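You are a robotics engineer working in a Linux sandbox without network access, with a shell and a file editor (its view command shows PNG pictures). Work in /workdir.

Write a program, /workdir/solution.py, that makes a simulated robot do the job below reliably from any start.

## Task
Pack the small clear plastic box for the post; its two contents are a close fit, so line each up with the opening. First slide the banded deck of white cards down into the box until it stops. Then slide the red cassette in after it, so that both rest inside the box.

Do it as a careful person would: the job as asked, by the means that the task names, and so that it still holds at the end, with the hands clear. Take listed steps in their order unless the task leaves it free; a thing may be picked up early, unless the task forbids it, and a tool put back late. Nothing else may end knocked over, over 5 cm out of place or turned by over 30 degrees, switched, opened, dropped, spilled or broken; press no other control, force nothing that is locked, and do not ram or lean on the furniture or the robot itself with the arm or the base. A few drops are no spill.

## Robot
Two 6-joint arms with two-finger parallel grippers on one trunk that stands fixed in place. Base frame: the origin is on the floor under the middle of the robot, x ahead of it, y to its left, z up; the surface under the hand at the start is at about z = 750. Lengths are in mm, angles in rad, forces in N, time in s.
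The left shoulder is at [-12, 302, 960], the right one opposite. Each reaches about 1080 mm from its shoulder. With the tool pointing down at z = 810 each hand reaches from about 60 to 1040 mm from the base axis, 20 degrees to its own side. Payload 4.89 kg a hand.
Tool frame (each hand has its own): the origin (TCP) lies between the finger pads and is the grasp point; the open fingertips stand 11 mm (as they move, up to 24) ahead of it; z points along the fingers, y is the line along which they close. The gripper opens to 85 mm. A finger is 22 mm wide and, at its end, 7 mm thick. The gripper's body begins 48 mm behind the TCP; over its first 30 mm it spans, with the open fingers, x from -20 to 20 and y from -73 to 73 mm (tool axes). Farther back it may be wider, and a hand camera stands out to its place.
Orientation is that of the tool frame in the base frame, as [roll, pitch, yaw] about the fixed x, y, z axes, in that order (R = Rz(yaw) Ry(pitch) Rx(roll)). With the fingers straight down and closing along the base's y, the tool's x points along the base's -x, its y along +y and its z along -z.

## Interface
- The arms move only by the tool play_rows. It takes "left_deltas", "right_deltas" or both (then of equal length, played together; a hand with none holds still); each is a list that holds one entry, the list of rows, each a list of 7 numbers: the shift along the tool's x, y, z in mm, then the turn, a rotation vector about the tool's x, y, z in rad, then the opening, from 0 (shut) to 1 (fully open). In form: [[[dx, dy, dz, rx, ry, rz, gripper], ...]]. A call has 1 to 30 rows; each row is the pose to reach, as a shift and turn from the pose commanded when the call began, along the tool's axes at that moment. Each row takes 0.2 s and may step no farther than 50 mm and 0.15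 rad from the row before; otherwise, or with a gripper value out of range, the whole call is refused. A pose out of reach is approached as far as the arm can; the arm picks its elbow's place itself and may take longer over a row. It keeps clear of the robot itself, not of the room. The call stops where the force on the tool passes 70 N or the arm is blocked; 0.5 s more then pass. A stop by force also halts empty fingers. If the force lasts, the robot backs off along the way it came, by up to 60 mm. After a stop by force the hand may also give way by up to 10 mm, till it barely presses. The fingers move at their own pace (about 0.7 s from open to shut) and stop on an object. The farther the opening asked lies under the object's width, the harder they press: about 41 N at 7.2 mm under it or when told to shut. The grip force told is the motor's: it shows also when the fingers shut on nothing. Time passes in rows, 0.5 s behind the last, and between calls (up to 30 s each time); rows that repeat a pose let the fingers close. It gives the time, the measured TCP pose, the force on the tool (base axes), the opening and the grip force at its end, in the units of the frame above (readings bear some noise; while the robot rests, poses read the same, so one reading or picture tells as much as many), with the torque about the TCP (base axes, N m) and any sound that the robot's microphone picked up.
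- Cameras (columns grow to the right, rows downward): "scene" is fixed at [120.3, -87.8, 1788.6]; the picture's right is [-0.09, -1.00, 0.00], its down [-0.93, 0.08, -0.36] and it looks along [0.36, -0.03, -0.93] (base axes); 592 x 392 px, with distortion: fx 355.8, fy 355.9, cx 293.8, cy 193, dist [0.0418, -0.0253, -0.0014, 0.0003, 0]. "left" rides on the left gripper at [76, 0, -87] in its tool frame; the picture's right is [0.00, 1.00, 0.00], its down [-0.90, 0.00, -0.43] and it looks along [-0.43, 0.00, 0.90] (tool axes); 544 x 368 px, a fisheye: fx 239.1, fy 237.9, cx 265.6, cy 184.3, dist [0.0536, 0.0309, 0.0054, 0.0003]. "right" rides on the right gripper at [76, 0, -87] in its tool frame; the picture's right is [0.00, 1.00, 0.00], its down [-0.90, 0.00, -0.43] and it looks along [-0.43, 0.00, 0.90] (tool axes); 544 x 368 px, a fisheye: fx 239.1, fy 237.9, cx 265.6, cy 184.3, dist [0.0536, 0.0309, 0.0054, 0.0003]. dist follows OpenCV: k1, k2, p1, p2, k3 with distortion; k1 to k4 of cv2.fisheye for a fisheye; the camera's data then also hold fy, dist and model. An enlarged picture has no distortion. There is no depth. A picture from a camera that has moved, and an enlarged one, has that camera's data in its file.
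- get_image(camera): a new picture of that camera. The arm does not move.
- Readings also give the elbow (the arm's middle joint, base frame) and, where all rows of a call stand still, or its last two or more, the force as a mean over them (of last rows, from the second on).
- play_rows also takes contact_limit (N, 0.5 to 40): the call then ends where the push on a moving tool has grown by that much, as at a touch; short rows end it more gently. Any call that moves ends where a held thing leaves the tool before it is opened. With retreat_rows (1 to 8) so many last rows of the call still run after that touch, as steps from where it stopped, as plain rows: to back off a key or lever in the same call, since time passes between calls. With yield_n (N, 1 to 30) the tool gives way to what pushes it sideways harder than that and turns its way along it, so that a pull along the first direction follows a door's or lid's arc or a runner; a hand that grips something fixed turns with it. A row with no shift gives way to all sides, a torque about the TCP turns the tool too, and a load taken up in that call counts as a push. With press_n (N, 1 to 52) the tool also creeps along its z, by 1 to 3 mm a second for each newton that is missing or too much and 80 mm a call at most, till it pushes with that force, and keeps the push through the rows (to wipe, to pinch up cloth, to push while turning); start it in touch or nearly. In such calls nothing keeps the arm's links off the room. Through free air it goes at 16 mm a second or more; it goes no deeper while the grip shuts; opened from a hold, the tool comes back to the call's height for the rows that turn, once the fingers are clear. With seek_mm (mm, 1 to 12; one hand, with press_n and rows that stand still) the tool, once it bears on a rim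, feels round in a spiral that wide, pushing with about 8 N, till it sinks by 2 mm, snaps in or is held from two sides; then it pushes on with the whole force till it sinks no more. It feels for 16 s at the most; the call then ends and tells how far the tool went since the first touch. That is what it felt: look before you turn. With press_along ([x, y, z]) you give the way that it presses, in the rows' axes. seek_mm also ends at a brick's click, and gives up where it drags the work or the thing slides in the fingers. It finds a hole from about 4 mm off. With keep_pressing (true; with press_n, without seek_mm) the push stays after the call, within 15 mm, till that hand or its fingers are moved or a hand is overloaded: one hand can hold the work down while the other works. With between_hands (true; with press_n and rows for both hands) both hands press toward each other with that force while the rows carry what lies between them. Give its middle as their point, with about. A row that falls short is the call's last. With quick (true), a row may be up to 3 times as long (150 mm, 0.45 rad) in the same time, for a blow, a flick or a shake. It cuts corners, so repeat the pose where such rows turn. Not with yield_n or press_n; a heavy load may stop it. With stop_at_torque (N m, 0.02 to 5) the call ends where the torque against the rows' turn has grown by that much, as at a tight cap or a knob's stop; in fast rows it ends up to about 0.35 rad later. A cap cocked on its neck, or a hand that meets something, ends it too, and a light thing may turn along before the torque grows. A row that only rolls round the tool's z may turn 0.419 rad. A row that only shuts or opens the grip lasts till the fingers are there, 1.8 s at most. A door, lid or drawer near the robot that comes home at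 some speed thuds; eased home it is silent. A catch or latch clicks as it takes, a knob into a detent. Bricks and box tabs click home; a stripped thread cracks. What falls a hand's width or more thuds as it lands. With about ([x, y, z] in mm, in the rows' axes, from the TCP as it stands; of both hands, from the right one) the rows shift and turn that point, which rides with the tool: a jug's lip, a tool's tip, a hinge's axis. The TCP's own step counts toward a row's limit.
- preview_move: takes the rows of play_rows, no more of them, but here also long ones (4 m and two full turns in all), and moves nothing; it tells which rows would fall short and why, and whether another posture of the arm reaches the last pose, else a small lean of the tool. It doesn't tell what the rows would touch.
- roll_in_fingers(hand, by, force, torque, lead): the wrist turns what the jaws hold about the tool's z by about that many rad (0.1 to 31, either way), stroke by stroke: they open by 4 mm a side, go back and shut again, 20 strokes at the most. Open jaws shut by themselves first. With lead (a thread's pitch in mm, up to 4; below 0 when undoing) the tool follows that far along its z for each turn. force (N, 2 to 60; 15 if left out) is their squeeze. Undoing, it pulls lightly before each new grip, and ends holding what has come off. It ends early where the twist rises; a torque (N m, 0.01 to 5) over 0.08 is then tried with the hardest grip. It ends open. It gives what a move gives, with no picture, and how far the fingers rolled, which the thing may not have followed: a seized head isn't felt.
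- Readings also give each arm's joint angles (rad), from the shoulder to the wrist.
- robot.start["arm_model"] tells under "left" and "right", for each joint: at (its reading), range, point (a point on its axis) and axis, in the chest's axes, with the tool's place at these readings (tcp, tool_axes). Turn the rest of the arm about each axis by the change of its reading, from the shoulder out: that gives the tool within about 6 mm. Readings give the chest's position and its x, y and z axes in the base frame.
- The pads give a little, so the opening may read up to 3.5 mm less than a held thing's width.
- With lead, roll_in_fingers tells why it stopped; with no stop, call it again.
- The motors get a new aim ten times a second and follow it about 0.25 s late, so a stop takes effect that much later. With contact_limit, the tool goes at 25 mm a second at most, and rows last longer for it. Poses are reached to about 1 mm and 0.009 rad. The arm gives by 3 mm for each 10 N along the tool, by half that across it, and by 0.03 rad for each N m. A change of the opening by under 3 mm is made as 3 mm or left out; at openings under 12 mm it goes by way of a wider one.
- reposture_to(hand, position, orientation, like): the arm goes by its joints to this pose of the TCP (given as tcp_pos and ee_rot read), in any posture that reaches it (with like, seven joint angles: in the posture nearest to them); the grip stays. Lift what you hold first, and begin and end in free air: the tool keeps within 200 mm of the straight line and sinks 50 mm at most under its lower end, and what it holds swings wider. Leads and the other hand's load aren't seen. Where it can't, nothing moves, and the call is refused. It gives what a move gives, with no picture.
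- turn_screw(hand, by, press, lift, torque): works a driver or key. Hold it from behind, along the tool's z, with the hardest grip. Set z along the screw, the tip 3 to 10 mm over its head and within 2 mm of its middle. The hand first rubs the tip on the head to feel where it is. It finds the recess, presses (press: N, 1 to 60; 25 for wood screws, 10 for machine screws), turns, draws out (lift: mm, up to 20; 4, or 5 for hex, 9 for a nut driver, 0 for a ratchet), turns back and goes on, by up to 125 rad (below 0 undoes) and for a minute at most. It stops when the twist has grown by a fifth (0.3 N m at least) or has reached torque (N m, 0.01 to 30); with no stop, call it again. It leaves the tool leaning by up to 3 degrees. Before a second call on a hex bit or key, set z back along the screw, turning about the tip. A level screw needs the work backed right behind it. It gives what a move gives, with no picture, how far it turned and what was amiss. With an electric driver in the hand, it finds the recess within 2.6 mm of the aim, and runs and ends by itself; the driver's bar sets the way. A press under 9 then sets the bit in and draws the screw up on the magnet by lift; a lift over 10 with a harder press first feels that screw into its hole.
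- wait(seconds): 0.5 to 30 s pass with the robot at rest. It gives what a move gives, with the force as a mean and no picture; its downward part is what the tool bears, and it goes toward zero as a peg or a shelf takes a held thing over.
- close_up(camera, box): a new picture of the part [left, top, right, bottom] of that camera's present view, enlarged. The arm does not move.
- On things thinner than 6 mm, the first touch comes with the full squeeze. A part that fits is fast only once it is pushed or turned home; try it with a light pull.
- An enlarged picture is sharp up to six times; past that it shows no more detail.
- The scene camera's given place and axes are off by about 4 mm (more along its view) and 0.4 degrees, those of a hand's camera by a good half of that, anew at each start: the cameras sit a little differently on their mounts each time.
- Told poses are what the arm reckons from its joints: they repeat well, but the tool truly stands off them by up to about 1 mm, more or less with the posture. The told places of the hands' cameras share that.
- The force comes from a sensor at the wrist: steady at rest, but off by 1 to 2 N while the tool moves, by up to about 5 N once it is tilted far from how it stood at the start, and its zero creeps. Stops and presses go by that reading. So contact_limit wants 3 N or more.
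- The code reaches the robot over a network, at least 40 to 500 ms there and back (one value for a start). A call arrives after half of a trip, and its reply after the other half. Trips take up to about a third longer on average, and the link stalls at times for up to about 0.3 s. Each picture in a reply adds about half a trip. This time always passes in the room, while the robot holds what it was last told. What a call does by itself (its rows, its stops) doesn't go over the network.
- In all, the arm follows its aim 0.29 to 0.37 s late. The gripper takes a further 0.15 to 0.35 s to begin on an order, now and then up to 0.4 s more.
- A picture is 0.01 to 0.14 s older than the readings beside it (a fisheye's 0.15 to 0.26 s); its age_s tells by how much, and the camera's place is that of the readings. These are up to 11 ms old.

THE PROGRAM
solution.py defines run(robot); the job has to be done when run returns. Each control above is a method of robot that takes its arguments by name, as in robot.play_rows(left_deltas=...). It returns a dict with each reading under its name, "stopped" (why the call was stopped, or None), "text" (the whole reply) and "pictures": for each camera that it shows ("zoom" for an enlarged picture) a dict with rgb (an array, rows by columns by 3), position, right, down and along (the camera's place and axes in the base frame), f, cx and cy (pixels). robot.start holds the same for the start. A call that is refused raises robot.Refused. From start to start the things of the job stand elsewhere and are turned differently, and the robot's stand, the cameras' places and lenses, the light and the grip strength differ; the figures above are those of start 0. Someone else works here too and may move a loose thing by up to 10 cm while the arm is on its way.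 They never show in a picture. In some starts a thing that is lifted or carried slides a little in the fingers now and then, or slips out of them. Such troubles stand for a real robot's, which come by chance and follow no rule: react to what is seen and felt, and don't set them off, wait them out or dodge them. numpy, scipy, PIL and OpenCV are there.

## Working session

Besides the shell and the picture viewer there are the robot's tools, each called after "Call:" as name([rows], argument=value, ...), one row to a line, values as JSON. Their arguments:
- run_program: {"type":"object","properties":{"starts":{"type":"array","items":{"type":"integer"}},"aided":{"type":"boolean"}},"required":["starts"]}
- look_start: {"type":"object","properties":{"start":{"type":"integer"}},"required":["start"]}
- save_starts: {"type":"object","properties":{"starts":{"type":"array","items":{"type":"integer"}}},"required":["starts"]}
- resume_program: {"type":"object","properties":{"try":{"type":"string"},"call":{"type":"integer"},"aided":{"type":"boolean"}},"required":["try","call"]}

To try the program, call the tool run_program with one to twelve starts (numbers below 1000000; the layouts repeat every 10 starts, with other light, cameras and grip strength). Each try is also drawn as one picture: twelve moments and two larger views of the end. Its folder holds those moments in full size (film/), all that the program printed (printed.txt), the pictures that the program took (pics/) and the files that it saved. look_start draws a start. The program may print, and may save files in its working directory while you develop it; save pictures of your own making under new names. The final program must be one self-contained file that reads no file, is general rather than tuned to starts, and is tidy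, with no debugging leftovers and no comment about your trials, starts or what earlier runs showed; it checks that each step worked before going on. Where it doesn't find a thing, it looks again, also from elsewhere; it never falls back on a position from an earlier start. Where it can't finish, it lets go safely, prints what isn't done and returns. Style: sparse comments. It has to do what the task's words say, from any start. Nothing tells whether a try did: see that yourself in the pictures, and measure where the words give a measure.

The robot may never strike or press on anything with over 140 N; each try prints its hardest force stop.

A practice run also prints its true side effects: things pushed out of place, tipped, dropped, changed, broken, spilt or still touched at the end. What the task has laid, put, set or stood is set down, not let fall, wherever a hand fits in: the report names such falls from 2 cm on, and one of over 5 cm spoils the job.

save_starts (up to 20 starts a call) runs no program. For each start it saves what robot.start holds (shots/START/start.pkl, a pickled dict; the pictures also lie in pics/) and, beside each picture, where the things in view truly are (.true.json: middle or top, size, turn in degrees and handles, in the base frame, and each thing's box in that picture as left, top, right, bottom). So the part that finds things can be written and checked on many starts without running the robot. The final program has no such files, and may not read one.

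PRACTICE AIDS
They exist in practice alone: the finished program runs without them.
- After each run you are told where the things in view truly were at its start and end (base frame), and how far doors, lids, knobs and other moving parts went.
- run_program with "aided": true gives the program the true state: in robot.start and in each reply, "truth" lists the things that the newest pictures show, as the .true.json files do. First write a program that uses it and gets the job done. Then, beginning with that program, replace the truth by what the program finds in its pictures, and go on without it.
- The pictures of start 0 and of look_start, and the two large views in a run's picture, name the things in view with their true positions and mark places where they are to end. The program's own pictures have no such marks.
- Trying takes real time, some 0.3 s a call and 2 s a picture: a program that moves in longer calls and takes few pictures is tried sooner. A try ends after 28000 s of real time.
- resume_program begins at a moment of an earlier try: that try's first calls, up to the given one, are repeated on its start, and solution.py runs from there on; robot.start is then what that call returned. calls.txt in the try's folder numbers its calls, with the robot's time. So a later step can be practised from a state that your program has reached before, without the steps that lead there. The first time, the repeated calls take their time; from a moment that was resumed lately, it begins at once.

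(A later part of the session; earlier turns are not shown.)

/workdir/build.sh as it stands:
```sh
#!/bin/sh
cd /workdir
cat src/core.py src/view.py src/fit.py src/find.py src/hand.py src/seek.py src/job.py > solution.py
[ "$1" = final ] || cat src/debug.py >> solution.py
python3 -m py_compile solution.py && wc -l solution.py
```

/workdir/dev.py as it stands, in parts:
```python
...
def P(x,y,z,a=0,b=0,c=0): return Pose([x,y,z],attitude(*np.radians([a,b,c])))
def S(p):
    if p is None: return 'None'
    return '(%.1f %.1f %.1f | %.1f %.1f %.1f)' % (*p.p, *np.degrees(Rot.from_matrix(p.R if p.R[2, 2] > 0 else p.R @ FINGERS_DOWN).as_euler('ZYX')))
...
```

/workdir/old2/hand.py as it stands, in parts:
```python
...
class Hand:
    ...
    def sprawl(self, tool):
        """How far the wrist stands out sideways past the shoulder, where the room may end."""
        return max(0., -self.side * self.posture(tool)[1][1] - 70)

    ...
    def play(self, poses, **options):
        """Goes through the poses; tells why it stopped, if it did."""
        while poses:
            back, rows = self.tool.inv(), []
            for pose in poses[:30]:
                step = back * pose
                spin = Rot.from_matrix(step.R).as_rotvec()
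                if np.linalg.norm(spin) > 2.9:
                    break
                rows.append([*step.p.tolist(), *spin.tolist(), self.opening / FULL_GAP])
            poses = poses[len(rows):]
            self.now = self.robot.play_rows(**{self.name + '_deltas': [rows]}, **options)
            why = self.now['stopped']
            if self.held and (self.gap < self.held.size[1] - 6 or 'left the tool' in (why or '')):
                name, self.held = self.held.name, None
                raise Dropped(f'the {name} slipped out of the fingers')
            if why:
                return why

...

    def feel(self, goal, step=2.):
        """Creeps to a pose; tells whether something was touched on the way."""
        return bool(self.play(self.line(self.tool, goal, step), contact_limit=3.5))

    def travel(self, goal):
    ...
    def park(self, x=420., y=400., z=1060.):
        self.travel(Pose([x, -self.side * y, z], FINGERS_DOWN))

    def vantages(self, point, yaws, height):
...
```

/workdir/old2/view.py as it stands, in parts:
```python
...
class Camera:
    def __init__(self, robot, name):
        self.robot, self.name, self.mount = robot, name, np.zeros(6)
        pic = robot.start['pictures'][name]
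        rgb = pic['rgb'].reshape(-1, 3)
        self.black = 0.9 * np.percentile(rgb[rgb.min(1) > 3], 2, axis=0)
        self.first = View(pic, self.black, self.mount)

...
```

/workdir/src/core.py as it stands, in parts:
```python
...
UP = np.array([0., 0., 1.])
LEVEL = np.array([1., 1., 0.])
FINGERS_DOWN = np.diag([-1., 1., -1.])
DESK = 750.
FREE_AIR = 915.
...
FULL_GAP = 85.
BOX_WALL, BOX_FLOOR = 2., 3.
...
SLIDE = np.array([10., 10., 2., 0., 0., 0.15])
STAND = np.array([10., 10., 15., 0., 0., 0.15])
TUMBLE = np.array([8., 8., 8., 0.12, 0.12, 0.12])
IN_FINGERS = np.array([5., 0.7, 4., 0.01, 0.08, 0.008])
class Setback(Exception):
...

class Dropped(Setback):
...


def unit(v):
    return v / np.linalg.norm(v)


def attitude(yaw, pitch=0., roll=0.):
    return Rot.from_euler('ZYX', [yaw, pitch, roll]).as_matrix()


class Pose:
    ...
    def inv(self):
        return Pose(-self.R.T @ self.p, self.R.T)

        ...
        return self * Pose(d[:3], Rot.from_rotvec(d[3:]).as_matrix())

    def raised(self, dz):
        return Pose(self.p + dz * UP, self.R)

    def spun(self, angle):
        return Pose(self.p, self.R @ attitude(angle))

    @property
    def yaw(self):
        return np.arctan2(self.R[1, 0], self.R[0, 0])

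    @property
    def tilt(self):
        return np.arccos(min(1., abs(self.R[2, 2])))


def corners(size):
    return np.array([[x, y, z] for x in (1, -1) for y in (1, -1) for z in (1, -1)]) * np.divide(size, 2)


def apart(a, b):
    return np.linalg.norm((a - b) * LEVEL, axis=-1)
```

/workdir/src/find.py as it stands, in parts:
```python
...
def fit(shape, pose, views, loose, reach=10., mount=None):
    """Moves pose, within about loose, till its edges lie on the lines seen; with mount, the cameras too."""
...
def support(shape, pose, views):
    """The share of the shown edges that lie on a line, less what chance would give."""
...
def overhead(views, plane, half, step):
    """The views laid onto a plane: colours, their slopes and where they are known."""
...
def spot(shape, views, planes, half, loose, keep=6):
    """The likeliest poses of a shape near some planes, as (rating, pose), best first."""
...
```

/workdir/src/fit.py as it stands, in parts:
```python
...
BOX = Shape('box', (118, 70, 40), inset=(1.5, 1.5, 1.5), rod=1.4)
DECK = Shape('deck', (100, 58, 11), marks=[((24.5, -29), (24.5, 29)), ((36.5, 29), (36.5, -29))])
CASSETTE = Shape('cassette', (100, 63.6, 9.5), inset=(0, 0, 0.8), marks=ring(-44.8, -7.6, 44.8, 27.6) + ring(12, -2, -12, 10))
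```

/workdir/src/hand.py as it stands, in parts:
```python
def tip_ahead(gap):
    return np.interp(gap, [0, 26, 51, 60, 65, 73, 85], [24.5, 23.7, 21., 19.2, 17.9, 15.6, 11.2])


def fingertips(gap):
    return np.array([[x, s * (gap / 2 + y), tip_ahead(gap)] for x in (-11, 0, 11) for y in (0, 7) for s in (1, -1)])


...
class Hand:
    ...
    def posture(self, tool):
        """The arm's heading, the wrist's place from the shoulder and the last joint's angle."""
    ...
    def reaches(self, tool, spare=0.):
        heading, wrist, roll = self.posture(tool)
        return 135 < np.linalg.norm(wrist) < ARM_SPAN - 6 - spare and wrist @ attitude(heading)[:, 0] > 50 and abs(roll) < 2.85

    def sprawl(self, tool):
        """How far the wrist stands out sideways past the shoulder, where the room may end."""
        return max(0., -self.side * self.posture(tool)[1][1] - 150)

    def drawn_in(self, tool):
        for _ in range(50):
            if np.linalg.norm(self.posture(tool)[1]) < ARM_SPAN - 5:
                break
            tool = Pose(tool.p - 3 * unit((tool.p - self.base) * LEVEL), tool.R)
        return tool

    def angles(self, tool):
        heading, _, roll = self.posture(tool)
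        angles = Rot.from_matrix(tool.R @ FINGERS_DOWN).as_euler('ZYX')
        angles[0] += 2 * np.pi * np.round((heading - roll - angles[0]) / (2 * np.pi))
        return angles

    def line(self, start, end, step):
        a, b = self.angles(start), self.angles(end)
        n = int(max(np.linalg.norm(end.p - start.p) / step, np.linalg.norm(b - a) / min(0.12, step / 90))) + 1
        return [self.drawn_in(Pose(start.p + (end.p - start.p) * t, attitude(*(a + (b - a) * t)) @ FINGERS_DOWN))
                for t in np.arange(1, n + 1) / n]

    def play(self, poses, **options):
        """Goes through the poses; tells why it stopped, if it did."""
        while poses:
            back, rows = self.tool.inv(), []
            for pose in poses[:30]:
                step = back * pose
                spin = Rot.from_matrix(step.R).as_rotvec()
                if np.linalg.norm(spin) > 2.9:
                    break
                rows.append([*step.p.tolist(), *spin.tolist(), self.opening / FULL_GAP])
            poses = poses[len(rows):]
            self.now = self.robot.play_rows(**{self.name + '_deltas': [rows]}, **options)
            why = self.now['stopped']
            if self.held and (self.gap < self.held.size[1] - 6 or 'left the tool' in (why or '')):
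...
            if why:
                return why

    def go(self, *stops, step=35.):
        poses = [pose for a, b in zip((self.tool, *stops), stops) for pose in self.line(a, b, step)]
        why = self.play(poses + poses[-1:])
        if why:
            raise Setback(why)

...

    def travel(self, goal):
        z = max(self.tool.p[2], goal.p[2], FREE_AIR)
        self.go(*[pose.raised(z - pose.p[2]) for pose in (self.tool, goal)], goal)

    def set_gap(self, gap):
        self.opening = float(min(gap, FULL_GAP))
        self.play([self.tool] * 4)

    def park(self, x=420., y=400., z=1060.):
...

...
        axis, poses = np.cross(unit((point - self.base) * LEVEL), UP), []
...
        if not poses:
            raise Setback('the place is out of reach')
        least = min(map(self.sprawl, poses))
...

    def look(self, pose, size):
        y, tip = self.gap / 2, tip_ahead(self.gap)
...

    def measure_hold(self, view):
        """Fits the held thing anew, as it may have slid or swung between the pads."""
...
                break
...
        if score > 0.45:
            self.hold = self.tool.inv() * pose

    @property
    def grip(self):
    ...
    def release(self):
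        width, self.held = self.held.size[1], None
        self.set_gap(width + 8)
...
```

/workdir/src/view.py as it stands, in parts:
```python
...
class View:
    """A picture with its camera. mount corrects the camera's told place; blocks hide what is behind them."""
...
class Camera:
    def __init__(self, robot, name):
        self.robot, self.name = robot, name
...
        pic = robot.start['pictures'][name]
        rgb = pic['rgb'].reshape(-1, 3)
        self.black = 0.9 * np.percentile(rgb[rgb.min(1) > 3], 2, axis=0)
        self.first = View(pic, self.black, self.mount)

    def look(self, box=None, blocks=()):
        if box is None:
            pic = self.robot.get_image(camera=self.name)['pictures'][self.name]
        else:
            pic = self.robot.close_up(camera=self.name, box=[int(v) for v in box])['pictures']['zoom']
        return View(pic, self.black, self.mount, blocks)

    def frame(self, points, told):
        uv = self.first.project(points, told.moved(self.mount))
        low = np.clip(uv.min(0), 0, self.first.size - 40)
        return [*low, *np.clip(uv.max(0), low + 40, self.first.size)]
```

```bash
cd /workdir && df -h . | tail -1 && rm -rf old2 && cp -r src old2 && python3 - <<'E'
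import re
def sub(f,a,b):
    s=open(f).read(); assert s.count(a)==1,(f,a,s.count(a)); open(f,'w').write(s.replace(a,b))
sub('src/core.py','''class Dropped(Setback):
    pass
''','''class Dropped(Setback):
    def __init__(self, shape, pose):
        super().__init__(f'the {shape.name} slipped out of the fingers')
        self.pose = pose
''')
sub('src/view.py',"self.robot, self.name, self.mount = robot, name, np.zeros(6)","self.robot, self.name = robot, name\n        self.mount, self.trimmed = np.zeros(6), False")
h='src/hand.py'
sub(h,"self.posture(tool)[1][1] - 70)","self.posture(tool)[1][1] - 150)")
sub(h,'''                name, self.held = self.held.name, None
                raise Dropped(f'the {name} slipped out of the fingers')
''','''                shape, self.held = self.held, None
                raise Dropped(shape, self.tool * self.hold)
''')
sub(h,'''    def feel(self, goal, step=2.):
        """Creeps to a pose; tells whether something was touched on the way."""
        return bool(self.play(self.line(self.tool, goal, step), contact_limit=3.5))
''','''    def feel(self, *stops, step=2.):
        """Creeps through some poses; tells whether something was touched on the way."""
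        poses = [pose for a, b in zip((self.tool, *stops), stops) for pose in (*self.line(a, b, step), self.drawn_in(b))]
        return bool(self.play(poses, contact_limit=3.5))
''')
s=open(h).read()
a=s.index('    def vantages('); b=s.index('    def look(')
s=s[:a]+'''    def vantages(self, point, stances):
        """Poses that show a point, for each (yaw, pitch, distance), leaning back as far as the reach asks."""
        axis, poses = np.cross(unit((point - self.base) * LEVEL), UP), []
        for yaw, pitch, distance in stances:
            leans = (Rot.from_rotvec(axis * a).as_matrix() @ attitude(yaw, pitch) @ FINGERS_DOWN for a in np.arange(0, 1.1, 0.05))
            poses += [pose for pose in (Pose(point - R @ [15, 0, distance], R) for R in leans) if self.reaches(pose, 4)][:1]
        if not poses:
            raise Setback('the place is out of reach')
        least = min(map(self.sprawl, poses))
        return sorted((pose for pose in poses if self.sprawl(pose) < least + 15), key=lambda pose: self.angles(pose)[0])

'''+s[b:]
a=s.index('    def measure_hold('); b=s.index('    @property\n    def grip')
s=s[:a]+'''    def measure_hold(self, view):
        """Fits the held thing anew, as it may have slid or swung between the pads."""
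        pads, found = Pose([0, 0, 14.]), []
        for swing in np.radians([0, -9, 9, -18, 18, -27, 27, -38, 38]):
            start = self.tool * pads * Pose([0, 0, 0], attitude(0, swing)) * pads.inv() * self.hold
            pose = fit(self.held, start, [view], IN_FINGERS, reach=8.)
            found.append((support(self.held, pose, [view]) - 0.15 * abs(swing), pose))
            if found[0][0] > 0.65:
                break
        score, pose = max(found, key=lambda f: f[0])
        if score > 0.45:
            self.hold = self.tool.inv() * pose

'''+s[b:]
open(h,'w').write(s)
E
cat > src/seek.py <<'E'


class DeskMap:
    """How much bare desk there is round each place."""
    MIDDLE, HALF, STEP = np.array([600., 0., DESK]), 800, 4.

    def __init__(self, views):
        layers = overhead(views, Pose(self.MIDDLE), self.HALF, self.STEP)
        light = layers[..., :3].mean(-1)
        smooth = (np.abs(layers[..., 3:9]).max(-1) < 0.13) & (layers[..., 9] > 0)
        bare = smooth & (light > np.quantile(light[smooth], 0.8) - 0.7)
        self.distance = cv2.distanceTransform(bare.astype(np.uint8), cv2.DIST_L2, 3) * self.STEP
        self.grid = self.MIDDLE + 20. * np.array([(x, y, 0) for x in range(-20, 25) for y in range(-30, 31)])

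    def crowding(self, points, need):
        cells = np.clip(np.round((points - self.MIDDLE + self.HALF) / self.STEP), 0, len(self.distance) - 1).astype(int)
        return np.clip(1 - self.distance[cells[..., 1], cells[..., 0]] / need, 0, 1)

    def via(self, start, end):
        """The bend that keeps a carried thing over bare desk for most of its way."""
        t = np.linspace(0, 1, 40)[:, None, None]
        cost = sum(apart(self.grid, p) * (1 + 10 * self.crowding(p + t * (self.grid - p), 60.).mean(0)) for p in (start, end))
        return self.grid[np.argmin(cost)]


class Seeker:
    """Finds the things: roughly by the scene camera, then closely by a hand's camera."""

    def __init__(self, robot):
        self.hand, self.helper = Hand(robot, 'right'), Hand(robot, 'left')
        self.scene = Camera(robot, 'scene')
        self.scene.first.blocks = self.limbs()
        self.desk, self.places = None, {}

    def limbs(self):
        return self.hand.limbs() + self.helper.limbs()

    def tiles(self):
        w, h = self.scene.first.size
        return [self.scene.look([x * w, y * h, (x + 0.53) * w, (y + 0.53) * h], self.limbs()) for x in (0, 0.47) for y in (0, 0.47)]

    def sight(self, shape, views):
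        """Finds a shape in wide views, then makes sure of it in a close-up."""
        plane = Pose([600, 0, DESK + shape.size[2] / 2 + (20 if shape.rod else 0)])
        found, seen = [], []
        for score, pose in spot(shape, views, [plane], 780, STAND, keep=10):
            if score > 0.25 and len(seen) < 4 and all(apart(pose.p, p) > 50 for p in seen):
                seen.append(pose.p)
                box = self.scene.frame(pose.p + corners([170, 170, 40]), self.scene.first.told)
                found += spot(shape, [self.scene.look(box, self.limbs())], [Pose(pose.p)], 110, STAND)[:1]
                if found and found[-1][0] > 0.6:
                    break
        score, pose = max(found, key=lambda f: f[0], default=(0, None))
        if score > 0.45:
            self.places[shape] = pose

    def search(self, shapes):
        """Looks over the whole desk, with the arm in other places while something is missing."""
        for shape in shapes:
            self.places.pop(shape, None)
        self.helper.park()
        for x, y in ((230, 170), (420, 400), (520, 100)):
            self.hand.park(x, y, 1000.)
            tiles, wide = self.tiles(), self.hand.look(self.hand.tool * Pose([40, 0, 250]), [300, 600, 0])
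            self.desk = self.desk or DeskMap([self.scene.first, wide, *tiles])
            for shape in shapes:
                if shape not in self.places:
                    self.sight(shape, tiles)
                if shape not in self.places:
                    plane = Pose([*self.hand.tool.p[:2], DESK + shape.size[2] / 2])
                    self.places.update({shape: pose for score, pose in spot(shape, [wide], [plane], 350, SLIDE)[:1] if score > 0.55})
            if all(shape in self.places for shape in shapes):
                return

    def two_views(self, hand, near):
        hand.opening = FULL_GAP
        distance = max(FREE_AIR - near.p[2], 110)
        poses = hand.vantages(near.p, [(near.yaw + k * np.pi / 4, 0, distance) for k in range(8)])
        poses.sort(key=lambda p: abs(hand.angles(p)[0] - hand.angles(hand.tool)[0]) + 5 * p.tilt)
        views = []
        for vantage in poses[:1] + poses[1:4][-1:]:
            hand.travel(vantage)
            views.append(hand.look(near, [260, 260, 20]))
        return views

    def pick_out(self, shape, near, views):
        """The pose of a thing round a place, however it lies, or None."""
        heights = DESK + shape.size[2] / 2 + np.arange(0, 81, 10)
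        slants = [attitude(a, 0.35) for a in near.yaw + np.arange(8) * np.pi / 4]
        found = []
        for planes in ([Pose(near.p)], [Pose([*near.p[:2], z]) for z in heights],
                       [Pose([*near.p[:2], z], R) for z in heights[1:] for R in slants if not shape.rod]):
            found += spot(shape, views, planes, 150, STAND if shape.rod else TUMBLE, keep=5 + len(planes) // 3)
            score, pose = max(found, key=lambda f: f[0], default=(0, None))
            if score > 0.6:
                break
        if score < 0.46:
            return None
        level = fit(shape, Pose(pose.p, attitude(pose.yaw)), views, STAND, reach=4.)
        return level if pose.tilt < 0.15 and support(shape, level, views) > support(shape, pose, views) - 0.06 else pose

    def locate(self, hand, shape):
        """The thing's pose, with the views that show it."""
        for again in (False, True):
            if again or shape not in self.places:
                self.search([shape])
            if shape in self.places:
                (self.helper if hand is self.hand else self.hand).park()
                views = self.two_views(hand, self.places[shape])
                pose = self.pick_out(shape, self.places[shape], views)
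                if pose:
                    self.places[shape] = pose
                    return pose, views
        del self.places[shape]
        raise Setback(f'the {shape.name} was not found')

    def survey(self, hand, shape):
        """Measures a thing from all sides, which also shows how the camera sits on its mount."""
        pose, views = self.locate(hand, shape)
        stances = [(pose.yaw + k * np.pi / 4, *((0.45, 125), (-0.15, 110), (0.1, 170))[k % 3]) for k in range(8)]
        for vantage in hand.vantages(pose.p, stances)[::-1]:
            hand.travel(vantage)
            views.append(hand.look(pose, shape.size + 30))
        mount = hand.camera.mount.copy()
        for reach in (12., 4.):
            pose = fit(shape, pose, views, STAND, reach, mount)
        if support(shape, pose, views) < 0.52:
            raise Setback(f'the {shape.name} could not be measured')
        hand.camera.mount, hand.camera.trimmed = mount, True
        self.places[shape] = pose
        return pose
E
sed -i 's/        del self.places\[shape\]/        self.places.pop(shape, None)/' src/seek.py
cat > src/job.py <<'E'


def lowest(shape, pose):
    return pose(corners(shape.size))[:, 2].min()


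def resting(shape, pose, z):
    return pose.raised(z - lowest(shape, pose))


def grip_at(shape, inset, lift, pitch):
    """The tool in a thing's axes: pads inset from its -x end, fingertips lift over its underside."""
    R = attitude(0, pitch) @ FINGERS_DOWN
    tips = Pose([inset - shape.size[0] / 2, 0, lift - shape.size[2] / 2 + 11 * abs(np.sin(pitch))], R)
    return tips * Pose([0, 0, -tip_ahead(shape.size[1])])


class Packer(Seeker):
    def __init__(self, robot):
        super().__init__(robot)
        self.box, self.box_known = None, False
        self.packed, self.refused = [], []

    @property
    def rim(self):
        return self.box.p[2] + BOX.size[2] / 2

    @property
    def bed(self):
        return self.rim - BOX.size[2] + BOX_FLOOR + sum(shape.size[2] for shape in self.packed)

    def find_box(self):
        if self.hand.camera.trimmed:
            self.box, _ = self.locate(self.hand, BOX)
        else:
            self.search([shape for shape in (BOX, DECK, CASSETTE) if shape not in self.places])
            if BOX in self.places and self.places[BOX].p[1] * self.hand.side > 0:
                self.hand, self.helper = self.helper, self.hand
            self.box = self.survey(self.hand, BOX)
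        self.box_known = True

    def track_box(self, views):
        box = fit(BOX, self.box, views, SLIDE * [1, 1, 0.2, 1, 1, 0.5])
        self.box_known = support(BOX, box, views) > 0.42
        if not self.box_known:
            raise Setback('the box is not where it was')
        self.box = self.places[BOX] = box

    def inside(self, shape, pose):
        x, y, _ = np.abs(self.box.inv()(pose(corners(shape.size)))).max(0) - BOX.size / 2
        return x < 2 and y < 2 and pose.tilt < 0.15 and abs(pose.p[2] - shape.size[2] / 2 - self.bed) < 5

    def slant(self, shape, grip, end, roll):
        """Where a held thing rests with its far end on the bed and the fingertips just over the rim."""
        for pitch in np.radians(np.arange(5, 50, 0.5)):
            pose = Pose([0, 0, 0], attitude(0, pitch, roll))
            foot = pose(shape.size / 2 * [1, 0, -1])[0]
            x = (shape.size[0] - pose(corners(shape.size))[:, 0].max() + foot) / 2 - foot
            pose = resting(shape, self.box.spun(end) * Pose([x, 0, 0], pose.R), self.bed)
            if (pose * grip)(fingertips(shape.size[1]))[:, 2].min() > self.rim + 2:
                break
        return pose

    def entry(self, shape, grip, end, roll, side):
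        """Dips one far corner into the opening and lays it to its wall, so that the other one has room to follow."""
        goal, dip = self.slant(shape, grip, end, roll), side * max(abs(roll), 0.16) - roll
        to_wall = -side * self.box.spun(end).R[:, 1]
        steps = [(dip, self.rim + 6, -1.2), (dip, self.rim - 4, -1.2), (dip, self.rim - 5, 2.2), (0, self.rim - 9, 2.2), (0, self.bed - 1, 0.6)]
        return [resting(shape, Pose(goal.p + shift * to_wall, goal.R @ attitude(0, 0, turn)), z) * grip for turn, z, shift in steps]

    def ways_in(self, shape, grip):
        """The (cost, end, roll, side) at which the arm can slide a thing in, cheapest first; roll is for reach only."""
        ways = []
        for end in (0., np.pi):
            for side in (1, -1):
                for roll in side * np.radians(np.arange(0, 37, 3)):
                    tools = self.entry(shape, grip, end, roll, side)
                    if all(map(self.hand.reaches, tools)):
                        ways.append((np.degrees(abs(roll)) + max(map(self.hand.sprawl, tools)) / 2 + tools[0].tilt, end, roll, side))
                        break
        return sorted(ways)

    def hits_box(self, tool, gaps):
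        tips = np.concatenate([tool(fingertips(gap)) for gap in gaps])
        return (np.abs(self.box.inv()(tips)) < BOX.size / 2 + [3, 3, 0]).all(1).any()

    def grasps(self, hand, shape, pose):
        """The ways to take a thing by one end, as tool poses, best first."""
        ways, width = [], shape.size[1]
        for pitch in np.radians([0, -8, -16, 8, 16, 25]):
            entries = self.ways_in(shape, grip_at(shape, 10, 3, pitch)) if hand is self.hand else [(0.,)]
            for held in (pose, pose.spun(np.pi)):
                for inset, lift in ((10, 3), (4, 5)):
                    tool = held * grip_at(shape, inset, lift, pitch)
                    if entries and hand.reaches(tool, 3) and hand.reaches(tool.raised(35)) \
                            and not self.hits_box(tool, np.arange(width, width + 19, 6)):
                        bulk = tool(np.array([[80, 0, -87], [50, 0, -87], [0, 65, -48], [0, -65, -48]]))
                        tried = sum(np.linalg.norm(tool(corners([40] * 3)) - other(corners([40] * 3))) < 15 for other in self.refused)
                        cost = 60 * abs(pitch) + 8 * lift + hand.sprawl(tool) / 2 + 4 * self.desk.crowding(bulk, 50.).sum()
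                        ways.append((cost + entries[0][0] + 100 * held.R[2, 0] + 40 * tried, tool))
        return [tool for _, tool in sorted(ways, key=lambda w: w[0])]

    def pick(self, hand, shape, pose, tool):
        width, hold = shape.size[1], tool.inv() * pose
        hand.opening = min(width + 18, FULL_GAP)
        hand.travel(tool.raised(32))
        views = [hand.look(pose, shape.size + [45, 35, 0])]
        seen = fit(shape, pose, views, SLIDE * [0.5, 0.5, 0.4, 1, 1, 0.5])
        self.refused.append(tool)
        if support(shape, seen, views) < 0.5:
            raise Setback(f'the {shape.name} is not where it was')
        tool = seen * hold.inv()
        hand.go(tool.raised(20))
        if hand.feel(tool, step=3.) and hand.tool.p[2] > tool.p[2] + 6:
            raise Setback(f'the fingers met something beside the {shape.name}')
        hand.set_gap(0.)
        if abs(hand.gap - width) > 4:
            hand.set_gap(min(hand.gap + 15, FULL_GAP))
            raise Setback(f'the fingers missed the {shape.name}')
        hand.held, hand.hold = shape, hold
        hand.go(hand.tool.raised(10), step=10.)
        hand.measure_hold(hand.look(hand.tool * hold, shape.size + 30))
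        if not -3 < hand.grip(np.array([0, 0, tip_ahead(width)]))[0] + shape.size[0] / 2 < 24:
            raise Setback(f'the {shape.name} sits badly in the fingers')
        self.refused.pop()

    def carry(self, hand, goal):
        shape, grip = hand.held, hand.grip
        start = hand.tool * grip.inv()
        z = max(self.rim + 45, DESK + 115)
        stops = [start, Pose(self.desk.via(start.p, goal.p), attitude(goal.yaw)), goal]
        hand.go(*[resting(shape, pose, z) * grip for pose in stops], goal * grip)

    def put_aside(self, hand):
        """Lays the held thing on bare desk, where the packing hand reaches it well."""
        shape, now = hand.held, hand.tool * hand.grip.inv()
        places = self.desk.grid[np.argsort(apart(self.desk.grid, now.p) + 2000 * self.desk.crowding(self.desk.grid, 90.))]
        for p in places:
            goal = resting(shape, Pose(p, attitude(now.yaw)), DESK + 12)
            if self.suits(self.hand, goal, 90) and p[1] * hand.side < 150 and hand.reaches(goal * hand.grip, 20):
                self.carry(hand, goal)
                break
        hand.measure_hold(hand.look(hand.tool * hand.hold, shape.size + 30))
        hand.feel(hand.tool.raised(DESK - 2 - lowest(shape, hand.tool * hand.hold)))
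        self.places[shape] = hand.tool * hand.hold
        hand.release()

    def over_box(self, shape):
        """A pose over the opening that shows both the held thing and the box."""
        ways = self.ways_in(shape, self.hand.grip)
        if not ways:
            raise Setback(f'the {shape.name} cannot be brought into the box as it is held')
        _, end, roll, _ = ways[0]
        pitch = -np.arcsin(self.slant(shape, self.hand.grip, end, roll).R[2, 0])
        for share, more in ((0.3, 1.), (1., 1.), (1., 1.15), (1., 1.3)):
            pose = resting(shape, self.box.spun(end) * Pose([12, 0, 0], attitude(0, pitch * share, roll * more)), self.rim + 40)
            if self.hand.reaches(pose * self.hand.grip):
                break
        return pose

    def slide_in(self, shape):
        hand = self.hand
        for attempt in range(4):
            view = hand.look(self.box.raised(25), BOX.size + [40, 30, 50])
            hand.measure_hold(view)
            view.blocks.append((hand.tool * hand.hold, shape.size + 2))
            self.track_box([view])
            heading = (hand.tool * hand.grip.inv()).R[:, 0]
            ways = [way for way in self.ways_in(shape, hand.grip) if self.box.spun(way[1]).R[:, 0] @ heading > 0]
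            if not ways:
                break
            start, *stops = self.entry(shape, hand.grip, *ways[attempt % len(ways)][1:])
            hand.go(start.raised(8), start, step=12.)
            hand.feel(*stops)
            hand.measure_hold(hand.look(hand.tool * hand.hold, shape.size + 30))
            if lowest(shape, hand.tool * hand.hold) < self.bed + 8:
                self.places[shape] = Pose([*self.box.p[:2], self.bed + shape.size[2] / 2], self.box.R)
                return hand.release()
            hand.go(hand.tool.raised(self.rim + 12 - lowest(shape, hand.tool * hand.hold)), step=10.)
            hand.go(self.over_box(shape) * hand.grip)
        raise Setback(f'the {shape.name} does not go in as it is held')

    def suits(self, hand, pose, spare):
        return pose.p[1] * hand.side < 200 - spare and hand.reaches(Pose(pose.p + 50 * UP, FINGERS_DOWN), spare)

    def advance(self, shape):
        """Takes the next step for a thing, by where it is now."""
        if not self.box_known:
            self.find_box()
        if shape not in self.places:
            self.search([shape])
        pose = self.places.get(shape, self.box)
        near_box = apart(pose.p, self.box.p) < 150
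        hand = self.hand if near_box or self.suits(self.hand, pose, -10) else self.helper
        if not hand.camera.trimmed:
            self.survey(hand, shape)
        pose, views = self.locate(hand, shape)
        if apart(pose.p, self.box.p) < 100:
            self.track_box(views)
            if self.inside(shape, pose):
                return self.packed.append(shape)
        tools = self.grasps(hand, shape, pose)
        if not tools:
            raise Setback(f'the fingers cannot get at the {shape.name}')
        self.pick(hand, shape, pose, tools[0])
        if hand is self.hand:
            self.carry(hand, self.over_box(shape))
            self.slide_in(shape)

    def empty_hands(self):
        for hand in (self.hand, self.helper):
            if hand.held:
                self.put_aside(hand)

    def pack(self, shape):
        for _ in range(14):
            try:
                self.empty_hands()
                self.advance(shape)
            except Setback as why:
                print(why)
                if isinstance(why, Dropped):
                    self.places[shape] = resting(shape, Pose(why.pose.p, attitude(why.pose.yaw)), DESK)
            if shape in self.packed:
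                return True
        return False


def run(robot):
    packer = Packer(robot)
    for step in (lambda: packer.pack(DECK) and packer.pack(CASSETTE), packer.empty_hands, packer.helper.park, packer.hand.park):
        try:
            step()
        except (Setback, robot.Refused) as why:
            print(why)
    for shape in (DECK, CASSETTE):
        print(f'the {shape.name} is in the box' if shape in packer.packed else f'not done: the {shape.name} is not in the box')
E
python3 - <<'E'
def sub(f,a,b):
    s=open(f).read(); assert s.count(a)==1,(f,a,s.count(a)); open(f,'w').write(s.replace(a,b))
h='/workdir/src/hand.py'
sub(h,"        self.set_gap(width + 8)\n","        self.set_gap(width + 8)\n        self.go(self.tool.raised(40), step=15.)\n")
sub(h,'''        self.travel(Pose([x, -self.side * y, z], FINGERS_DOWN))
''','''        goal = Pose([x, -self.side * y, z], FINGERS_DOWN)
        if np.linalg.norm(goal.p - self.tool.p) > 10:
            self.travel(goal)
''')
E
sed -i 's#src/hand.py src/job.py#src/hand.py src/seek.py src/job.py#' build.sh; sed -i "s/'hand','job'/'hand','seek','job'/; s/(np.exp(view.log)-10)\*\*0.7/np.maximum(np.exp(view.log)-10,0)**0.7/" dev.py
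cat > src/debug.py <<'E'


import time as _time, pickle as _pickle
np.set_printoptions(precision=2, suppress=True, linewidth=200)
_T = {}
_LOG = open('log.txt', 'w')
_VIEWS = []
_STATE = dict(calls=0, t=0.)
def _log(*a):
    _LOG.write('[%d t=%.0f] ' % (_STATE['calls'], _STATE['t']) + ' '.join(str(x) for x in a) + '\n'); _LOG.flush()
def _s(p):
    if p is None: return 'None'
    return '(%.1f %.1f %.1f | %.1f %.1f %.1f)' % (*p.p, *np.degrees(Rot.from_matrix(p.R if p.R[2, 2] > 0 else p.R @ FINGERS_DOWN).as_euler('ZYX')))
def _tr(shape):
    t = _T.get(shape.name)
    return '' if not t else 'TRUE %s %s %s' % (t.get('centre', t.get('top')), t['yaw'], t.get('tilt', ''))
class _Robot:
    def __init__(self, r):
        self.r, self.start, self.Refused = r, r.start, r.Refused; self.note(r.start)
    def note(self, rep):
        _STATE['t'] = rep.get('time_s', _STATE['t'])
        for t in rep.get('truth') or []:
            n = {'banded card deck': 'deck', 'cassette': 'cassette', 'clear card box': 'box'}.get(t['name'])
            if n and (n != 'box' or 'top' in t): _T[n] = t
    def __getattr__(self, name):
        def call(**kw):
            rep = getattr(self.r, name)(**kw); _STATE['calls'] += 1; self.note(rep)
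            if name == 'play_rows':
                h = 'right' if 'right_deltas' in kw else 'left'
                if rep.get('stopped'): _log('  STOP', rep['stopped'][:100].replace('the force on the tool changed by as much as was asked', 'touch').split('; the comm')[0], rep.get(h + '_tcp_pos'), rep.get(h + '_force'), rep.get(h + '_finger_gap'))
                extra = [l for l in rep['text'].split('\n') if not l.startswith(('stopped', 'left_', 'right_', 'time_s', 'chest', 'right joints allow', 'left joints allow', 'stops so far', 'truth', 'picture', 'camera', 'hardest'))]
                if extra: _log('  text', ' / '.join(extra)[:200])
            return rep
        return call
def _wrap(cls, name, after):
    f = getattr(cls, name) if not isinstance(cls, dict) else cls[name]
    def g(*a, **k):
        r = f(*a, **k); after(r, *a, **k); return r
    cls.__setitem__(name, g) if isinstance(cls, dict) else setattr(cls, name, g)
def _keep(r, v, pic, black, mount, blocks=()):
    v.n = _STATE['calls']
    d = {k: x for k, x in pic.items() if k != 'rgb'}
    d['png'] = cv2.imencode('.png', pic['rgb'])[1]
    _VIEWS.append(dict(n=v.n, pic=d, black=black, mount=mount.copy(), blocks=[(p.p, p.R, s) for p, s in blocks], truth=dict(_T)))
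_ns = lambda views: '#' + ','.join(str(v.n) for v in views)
_wrap(View, '__init__', _keep)
_wrap(globals(), 'spot', lambda r, shape, views, planes, half, *a, **k: _log('  spot', shape.name, _ns(views), len(planes), half, ' '.join('%.2f%s' % (s, _s(p)) for s, p in r[:2])))
_wrap(Seeker, 'locate', lambda r, s, h, shape: _log('locate', h.name, shape.name, _s(r[0]), 'sup %.2f' % support(shape, *r), _tr(shape)))
_wrap(Seeker, 'survey', lambda r, s, h, shape: _log('survey', _s(r), _tr(shape), 'mount', h.camera.mount[:3], np.degrees(h.camera.mount[3:])))
_wrap(Packer, 'track_box', lambda r, s, v: _log('track', _ns(v), _s(s.box), 'sup %.2f' % support(BOX, s.box, v), _tr(BOX)))
_wrap(Hand, 'measure_hold', lambda r, h, v: _log('hold', _ns([v]), 'sup %.2f' % support(h.held, h.tool * h.hold, [v]), 'grip', _s(h.grip), 'item', _s(h.tool * h.hold), 'low %.1f' % lowest(h.held, h.tool * h.hold), _tr(h.held)))
_wrap(Hand, 'feel', lambda r, h, *g, **k: _log('feel', r, _s(h.tool), 'goal', _s(g[-1]), h.now[h.name + '_force'], 'wrist', (h.posture(h.tool)[1] + h.base).round()))
_wrap(Packer, 'inside', lambda r, s, shape, p: _log('inside', r, _s(s.box.inv() * p), 'dz %.1f' % (p.p[2] - shape.size[2] / 2 - s.bed)))
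_wrap(DeskMap, 'via', lambda r, s, a, b: _log('via', a.round(), r, b.round()))
_wrap(DeskMap, '__init__', lambda r, s, v: cv2.imwrite('deskmap.png', np.clip(s.distance * 3 + 50 * (s.distance > 0), 0, 255).astype(np.uint8)[::-1]))
_print = print
def print(*a):
    _log('PRINT', *a); _print(*a)
_run = run
def run(robot):
    t = _time.time()
    try:
        _run(_Robot(robot))
    finally:
        _log('END real %.0f cpu %.0f' % (_time.time() - t, _time.process_time()))
        _pickle.dump(_VIEWS, open('views.pkl', 'wb'))
E
cat >> dev.py <<'E'
def load(run):
    out={}
    for d in pickle.load(open(f'/workdir/runs/{run}/views.pkl','rb')):
        pic=dict(d['pic'],rgb=cv2.imdecode(d['pic']['png'],1)); v=View(pic,d['black'],d['mount'],[(Pose(p,R),s) for p,R,s in d['blocks']]); v.truth=d['truth']; v.rgb=pic['rgb']; v.n=d['n']; out[d['n']]=v
    return out
E
./build.sh
cat > t2.py <<'E'
from dev import *
class Rb: start=pickle.load(open('shots/0/start.pkl','rb'))
p=Packer(Rb)
for b in ((762,-358),(812,-408),(1062,-358)):
  p.box=P(*b,802,70)
  for sh in (DECK,CASSETTE):
    p.packed=[] if sh is DECK else [DECK]
    for be in (-16,-8,0,8,16):
        t=time.time(); g=grip_at(sh,10,3,np.radians(be)); w=p.ways_in(sh,g)
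        print(b,sh.name,be,[(round(c,1),round(e),round(np.degrees(r)),s) for c,e,r,s in w], S(p.slant(sh,g,*w[0][1:3])) if w else '', '%.2fs'%(time.time()-t))
E
python3 t2.py | sed 's/np.float64//g'
```

```text
/dev/vda        252G  1.9G   80G   3% /
993 solution.py
(762, -358) deck -16 [((0.2), 0, 0, -1), ((0.2), 0, 0, 1), ((0.2), 3, 0, -1), ((0.2), 3, 0, 1)] (763.4 -354.3 809.6 | 70.0 23.0 0.0) 0.02s
(762, -358) deck -8 [((0.3), 0, 0, -1), ((0.3), 0, 0, 1), ((0.3), 3, 0, -1), ((0.3), 3, 0, 1)] (763.7 -353.4 811.5 | 70.0 25.5 -0.0) 0.03s
(762, -358) deck 0 [((0.5), 0, 0, -1), ((0.5), 0, 0, 1), ((0.5), 3, 0, -1), ((0.5), 3, 0, 1)] (763.9 -352.7 813.0 | 70.0 27.5 0.0) 0.02s
(762, -358) deck 8 [((0.6), 0, 0, -1), ((0.6), 0, 0, 1), ((2.1), 3, 0, 1), ((8.9), 3, 0, -1)] (763.9 -352.7 813.0 | 70.0 27.5 0.0) 0.02s
(762, -358) deck 16 [((0.8), 0, 0, -1), ((0.8), 0, 0, 1), ((12.7), 3, 0, 1), ((19.7), 3, 0, -1)] (763.9 -352.7 813.0 | 70.0 27.5 0.0) 0.02s
(762, -358) cassette -16 [((0.2), 0, 0, -1), ((0.2), 0, 0, 1), ((0.2), 3, 0, -1), ((0.2), 3, 0, 1)] (762.5 -356.5 813.1 | 70.0 14.5 0.0) 0.02s
(762, -358) cassette -8 [((0.2), 0, 0, -1), ((0.2), 0, 0, 1), ((0.2), 3, 0, -1), ((0.2), 3, 0, 1)] (762.7 -356.1 814.8 | 70.0 16.5 0.0) 0.02s
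(762, -358) cassette 0 [((0.4), 0, 0, -1), ((0.4), 0, 0, 1), ((0.4), 3, 0, -1), ((0.4), 3, 0, 1)] (762.9 -355.4 816.8 | 70.0 19.0 -0.0) 0.02s
(762, -358) cassette 8 [((0.5), 0, 0, -1), ((0.5), 0, 0, 1), ((0.5), 3, 0, -1), ((0.5), 3, 0, 1)] (762.9 -355.4 816.8 | 70.0 19.0 -0.0) 0.02s
(762, -358) cassette 16 [((0.6), 0, 0, -1), ((0.6), 0, 0, 1), ((0.6), 3, 0, 1), ((5.4), 3, 0, -1)] (762.9 -355.6 816.4 | 70.0 18.5 -0.0) 0.02s
(812, -408) deck -16 [((0.2), 0, 0, -1), ((0.2), 0, 0, 1), ((0.2), 3, 0, -1), ((0.2), 3, 0, 1)] (813.4 -404.3 809.6 | 70.0 23.0 0.0) 0.03s
(812, -408) deck -8 [((0.3), 0, 0, -1), ((0.3), 0, 0, 1), ((0.3), 3, 0, 1), ((2.0), 3, 0, -1)] (813.7 -403.4 811.5 | 70.0 25.5 -0.0) 0.03s
(812, -408) deck 0 [((0.5), 0, 0, -1), ((0.5), 0, 0, 1), ((11.8), 3, 0, 1), ((18.6), 3, 0, -1)] (813.9 -402.7 813.0 | 70.0 27.5 0.0) 0.03s
(812, -408) deck 8 [((0.6), 0, 0, -1), ((0.6), 0, 0, 1), ((23.8), 3, 0, 1), ((30.9), 3, 0, -1)] (813.9 -402.7 813.0 | 70.0 27.5 0.0) 0.03s
(812, -408) deck 16 [((0.8), 0, 0, -1), ((0.8), 0, 0, 1), ((34.6), 3, 0, 1), ((42.0), 3, 0, -1)] (813.9 -402.7 813.0 | 70.0 27.5 0.0) 0.03s
(812, -408) cassette -16 [((0.2), 0, 0, -1), ((0.2), 3, 0, -1), ((0.2), 3, 0, 1), ((1.2), 0, 0, 1)] (812.5 -406.5 813.1 | 70.0 14.5 0.0) 0.01s
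(812, -408) cassette -8 [((0.2), 0, 0, -1), ((0.2), 0, 0, 1), ((0.2), 3, 0, -1), ((0.2), 3, 0, 1)] (812.7 -406.1 814.8 | 70.0 16.5 0.0) 0.01s
(812, -408) cassette 0 [((0.4), 0, 0, -1), ((0.4), 0, 0, 1), ((0.4), 3, 0, 1), ((3.0), 3, 0, -1)] (812.9 -405.4 816.8 | 70.0 19.0 -0.0) 0.01s
(812, -408) cassette 8 [((0.5), 0, 0, -1), ((0.5), 0, 0, 1), ((9.2), 3, 0, 1), ((16.1), 3, 0, -1)] (812.9 -405.4 816.8 | 70.0 19.0 -0.0) 0.01s
(812, -408) cassette 16 [((0.6), 0, 0, -1), ((0.6), 0, 0, 1), ((20.4), 3, 0, 1), ((27.4), 3, 0, -1)] (812.9 -405.6 816.4 | 70.0 18.5 -0.0) 0.01s
(1062, -358) deck -16 [((27.5), 0, -27, -1), ((27.5), 3, 27, 1)] (1062.7 -356.0 823.2 | 70.0 26.0 -27.0) 0.16s
(1062, -358) deck -8 [((21.5), 3, 21, 1), ((33.7), 0, -33, -1)] (1060.9 -361.1 821.9 | -110.0 27.5 21.0) 0.18s
(1062, -358) deck 0 [((18.6), 3, 18, 1), ((36.8), 0, -36, -1)] (1060.5 -362.0 822.0 | -110.0 29.5 18.0) 0.20s
(1062, -358) deck 8 [((15.7), 3, 15, 1)] (1060.5 -362.2 820.5 | -110.0 29.0 15.0) 0.19s
(1062, -358) deck 16 [((24.2), 3, 12, 1)] (1060.4 -362.3 818.9 | -110.0 28.5 12.0) 0.19s
(1062, -358) cassette -16 [((24.4), 0, -24, -1), ((33.6), 3, 33, 1)] (1062.1 -357.7 827.1 | 70.0 17.0 -24.0) 0.10s
(1062, -358) cassette -8 [((27.5), 0, -27, -1), ((27.5), 3, 27, 1)] (1062.2 -357.6 830.3 | 70.0 19.5 -27.0) 0.12s
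(1062, -358) cassette 0 [((21.5), 3, 21, 1), ((33.7), 0, -33, -1)] (1061.6 -359.2 828.7 | -110.0 21.0 21.0) 0.13s
(1062, -358) cassette 8 [((18.6), 3, 18, 1), ((36.8), 0, -36, -1)] (1061.5 -359.4 826.9 | -110.0 20.5 18.0) 0.13s
(1062, -358) cassette 16 [((15.7), 3, 15, 1)] (1061.5 -359.5 825.1 | -110.0 20.0 15.0) 0.13s
```

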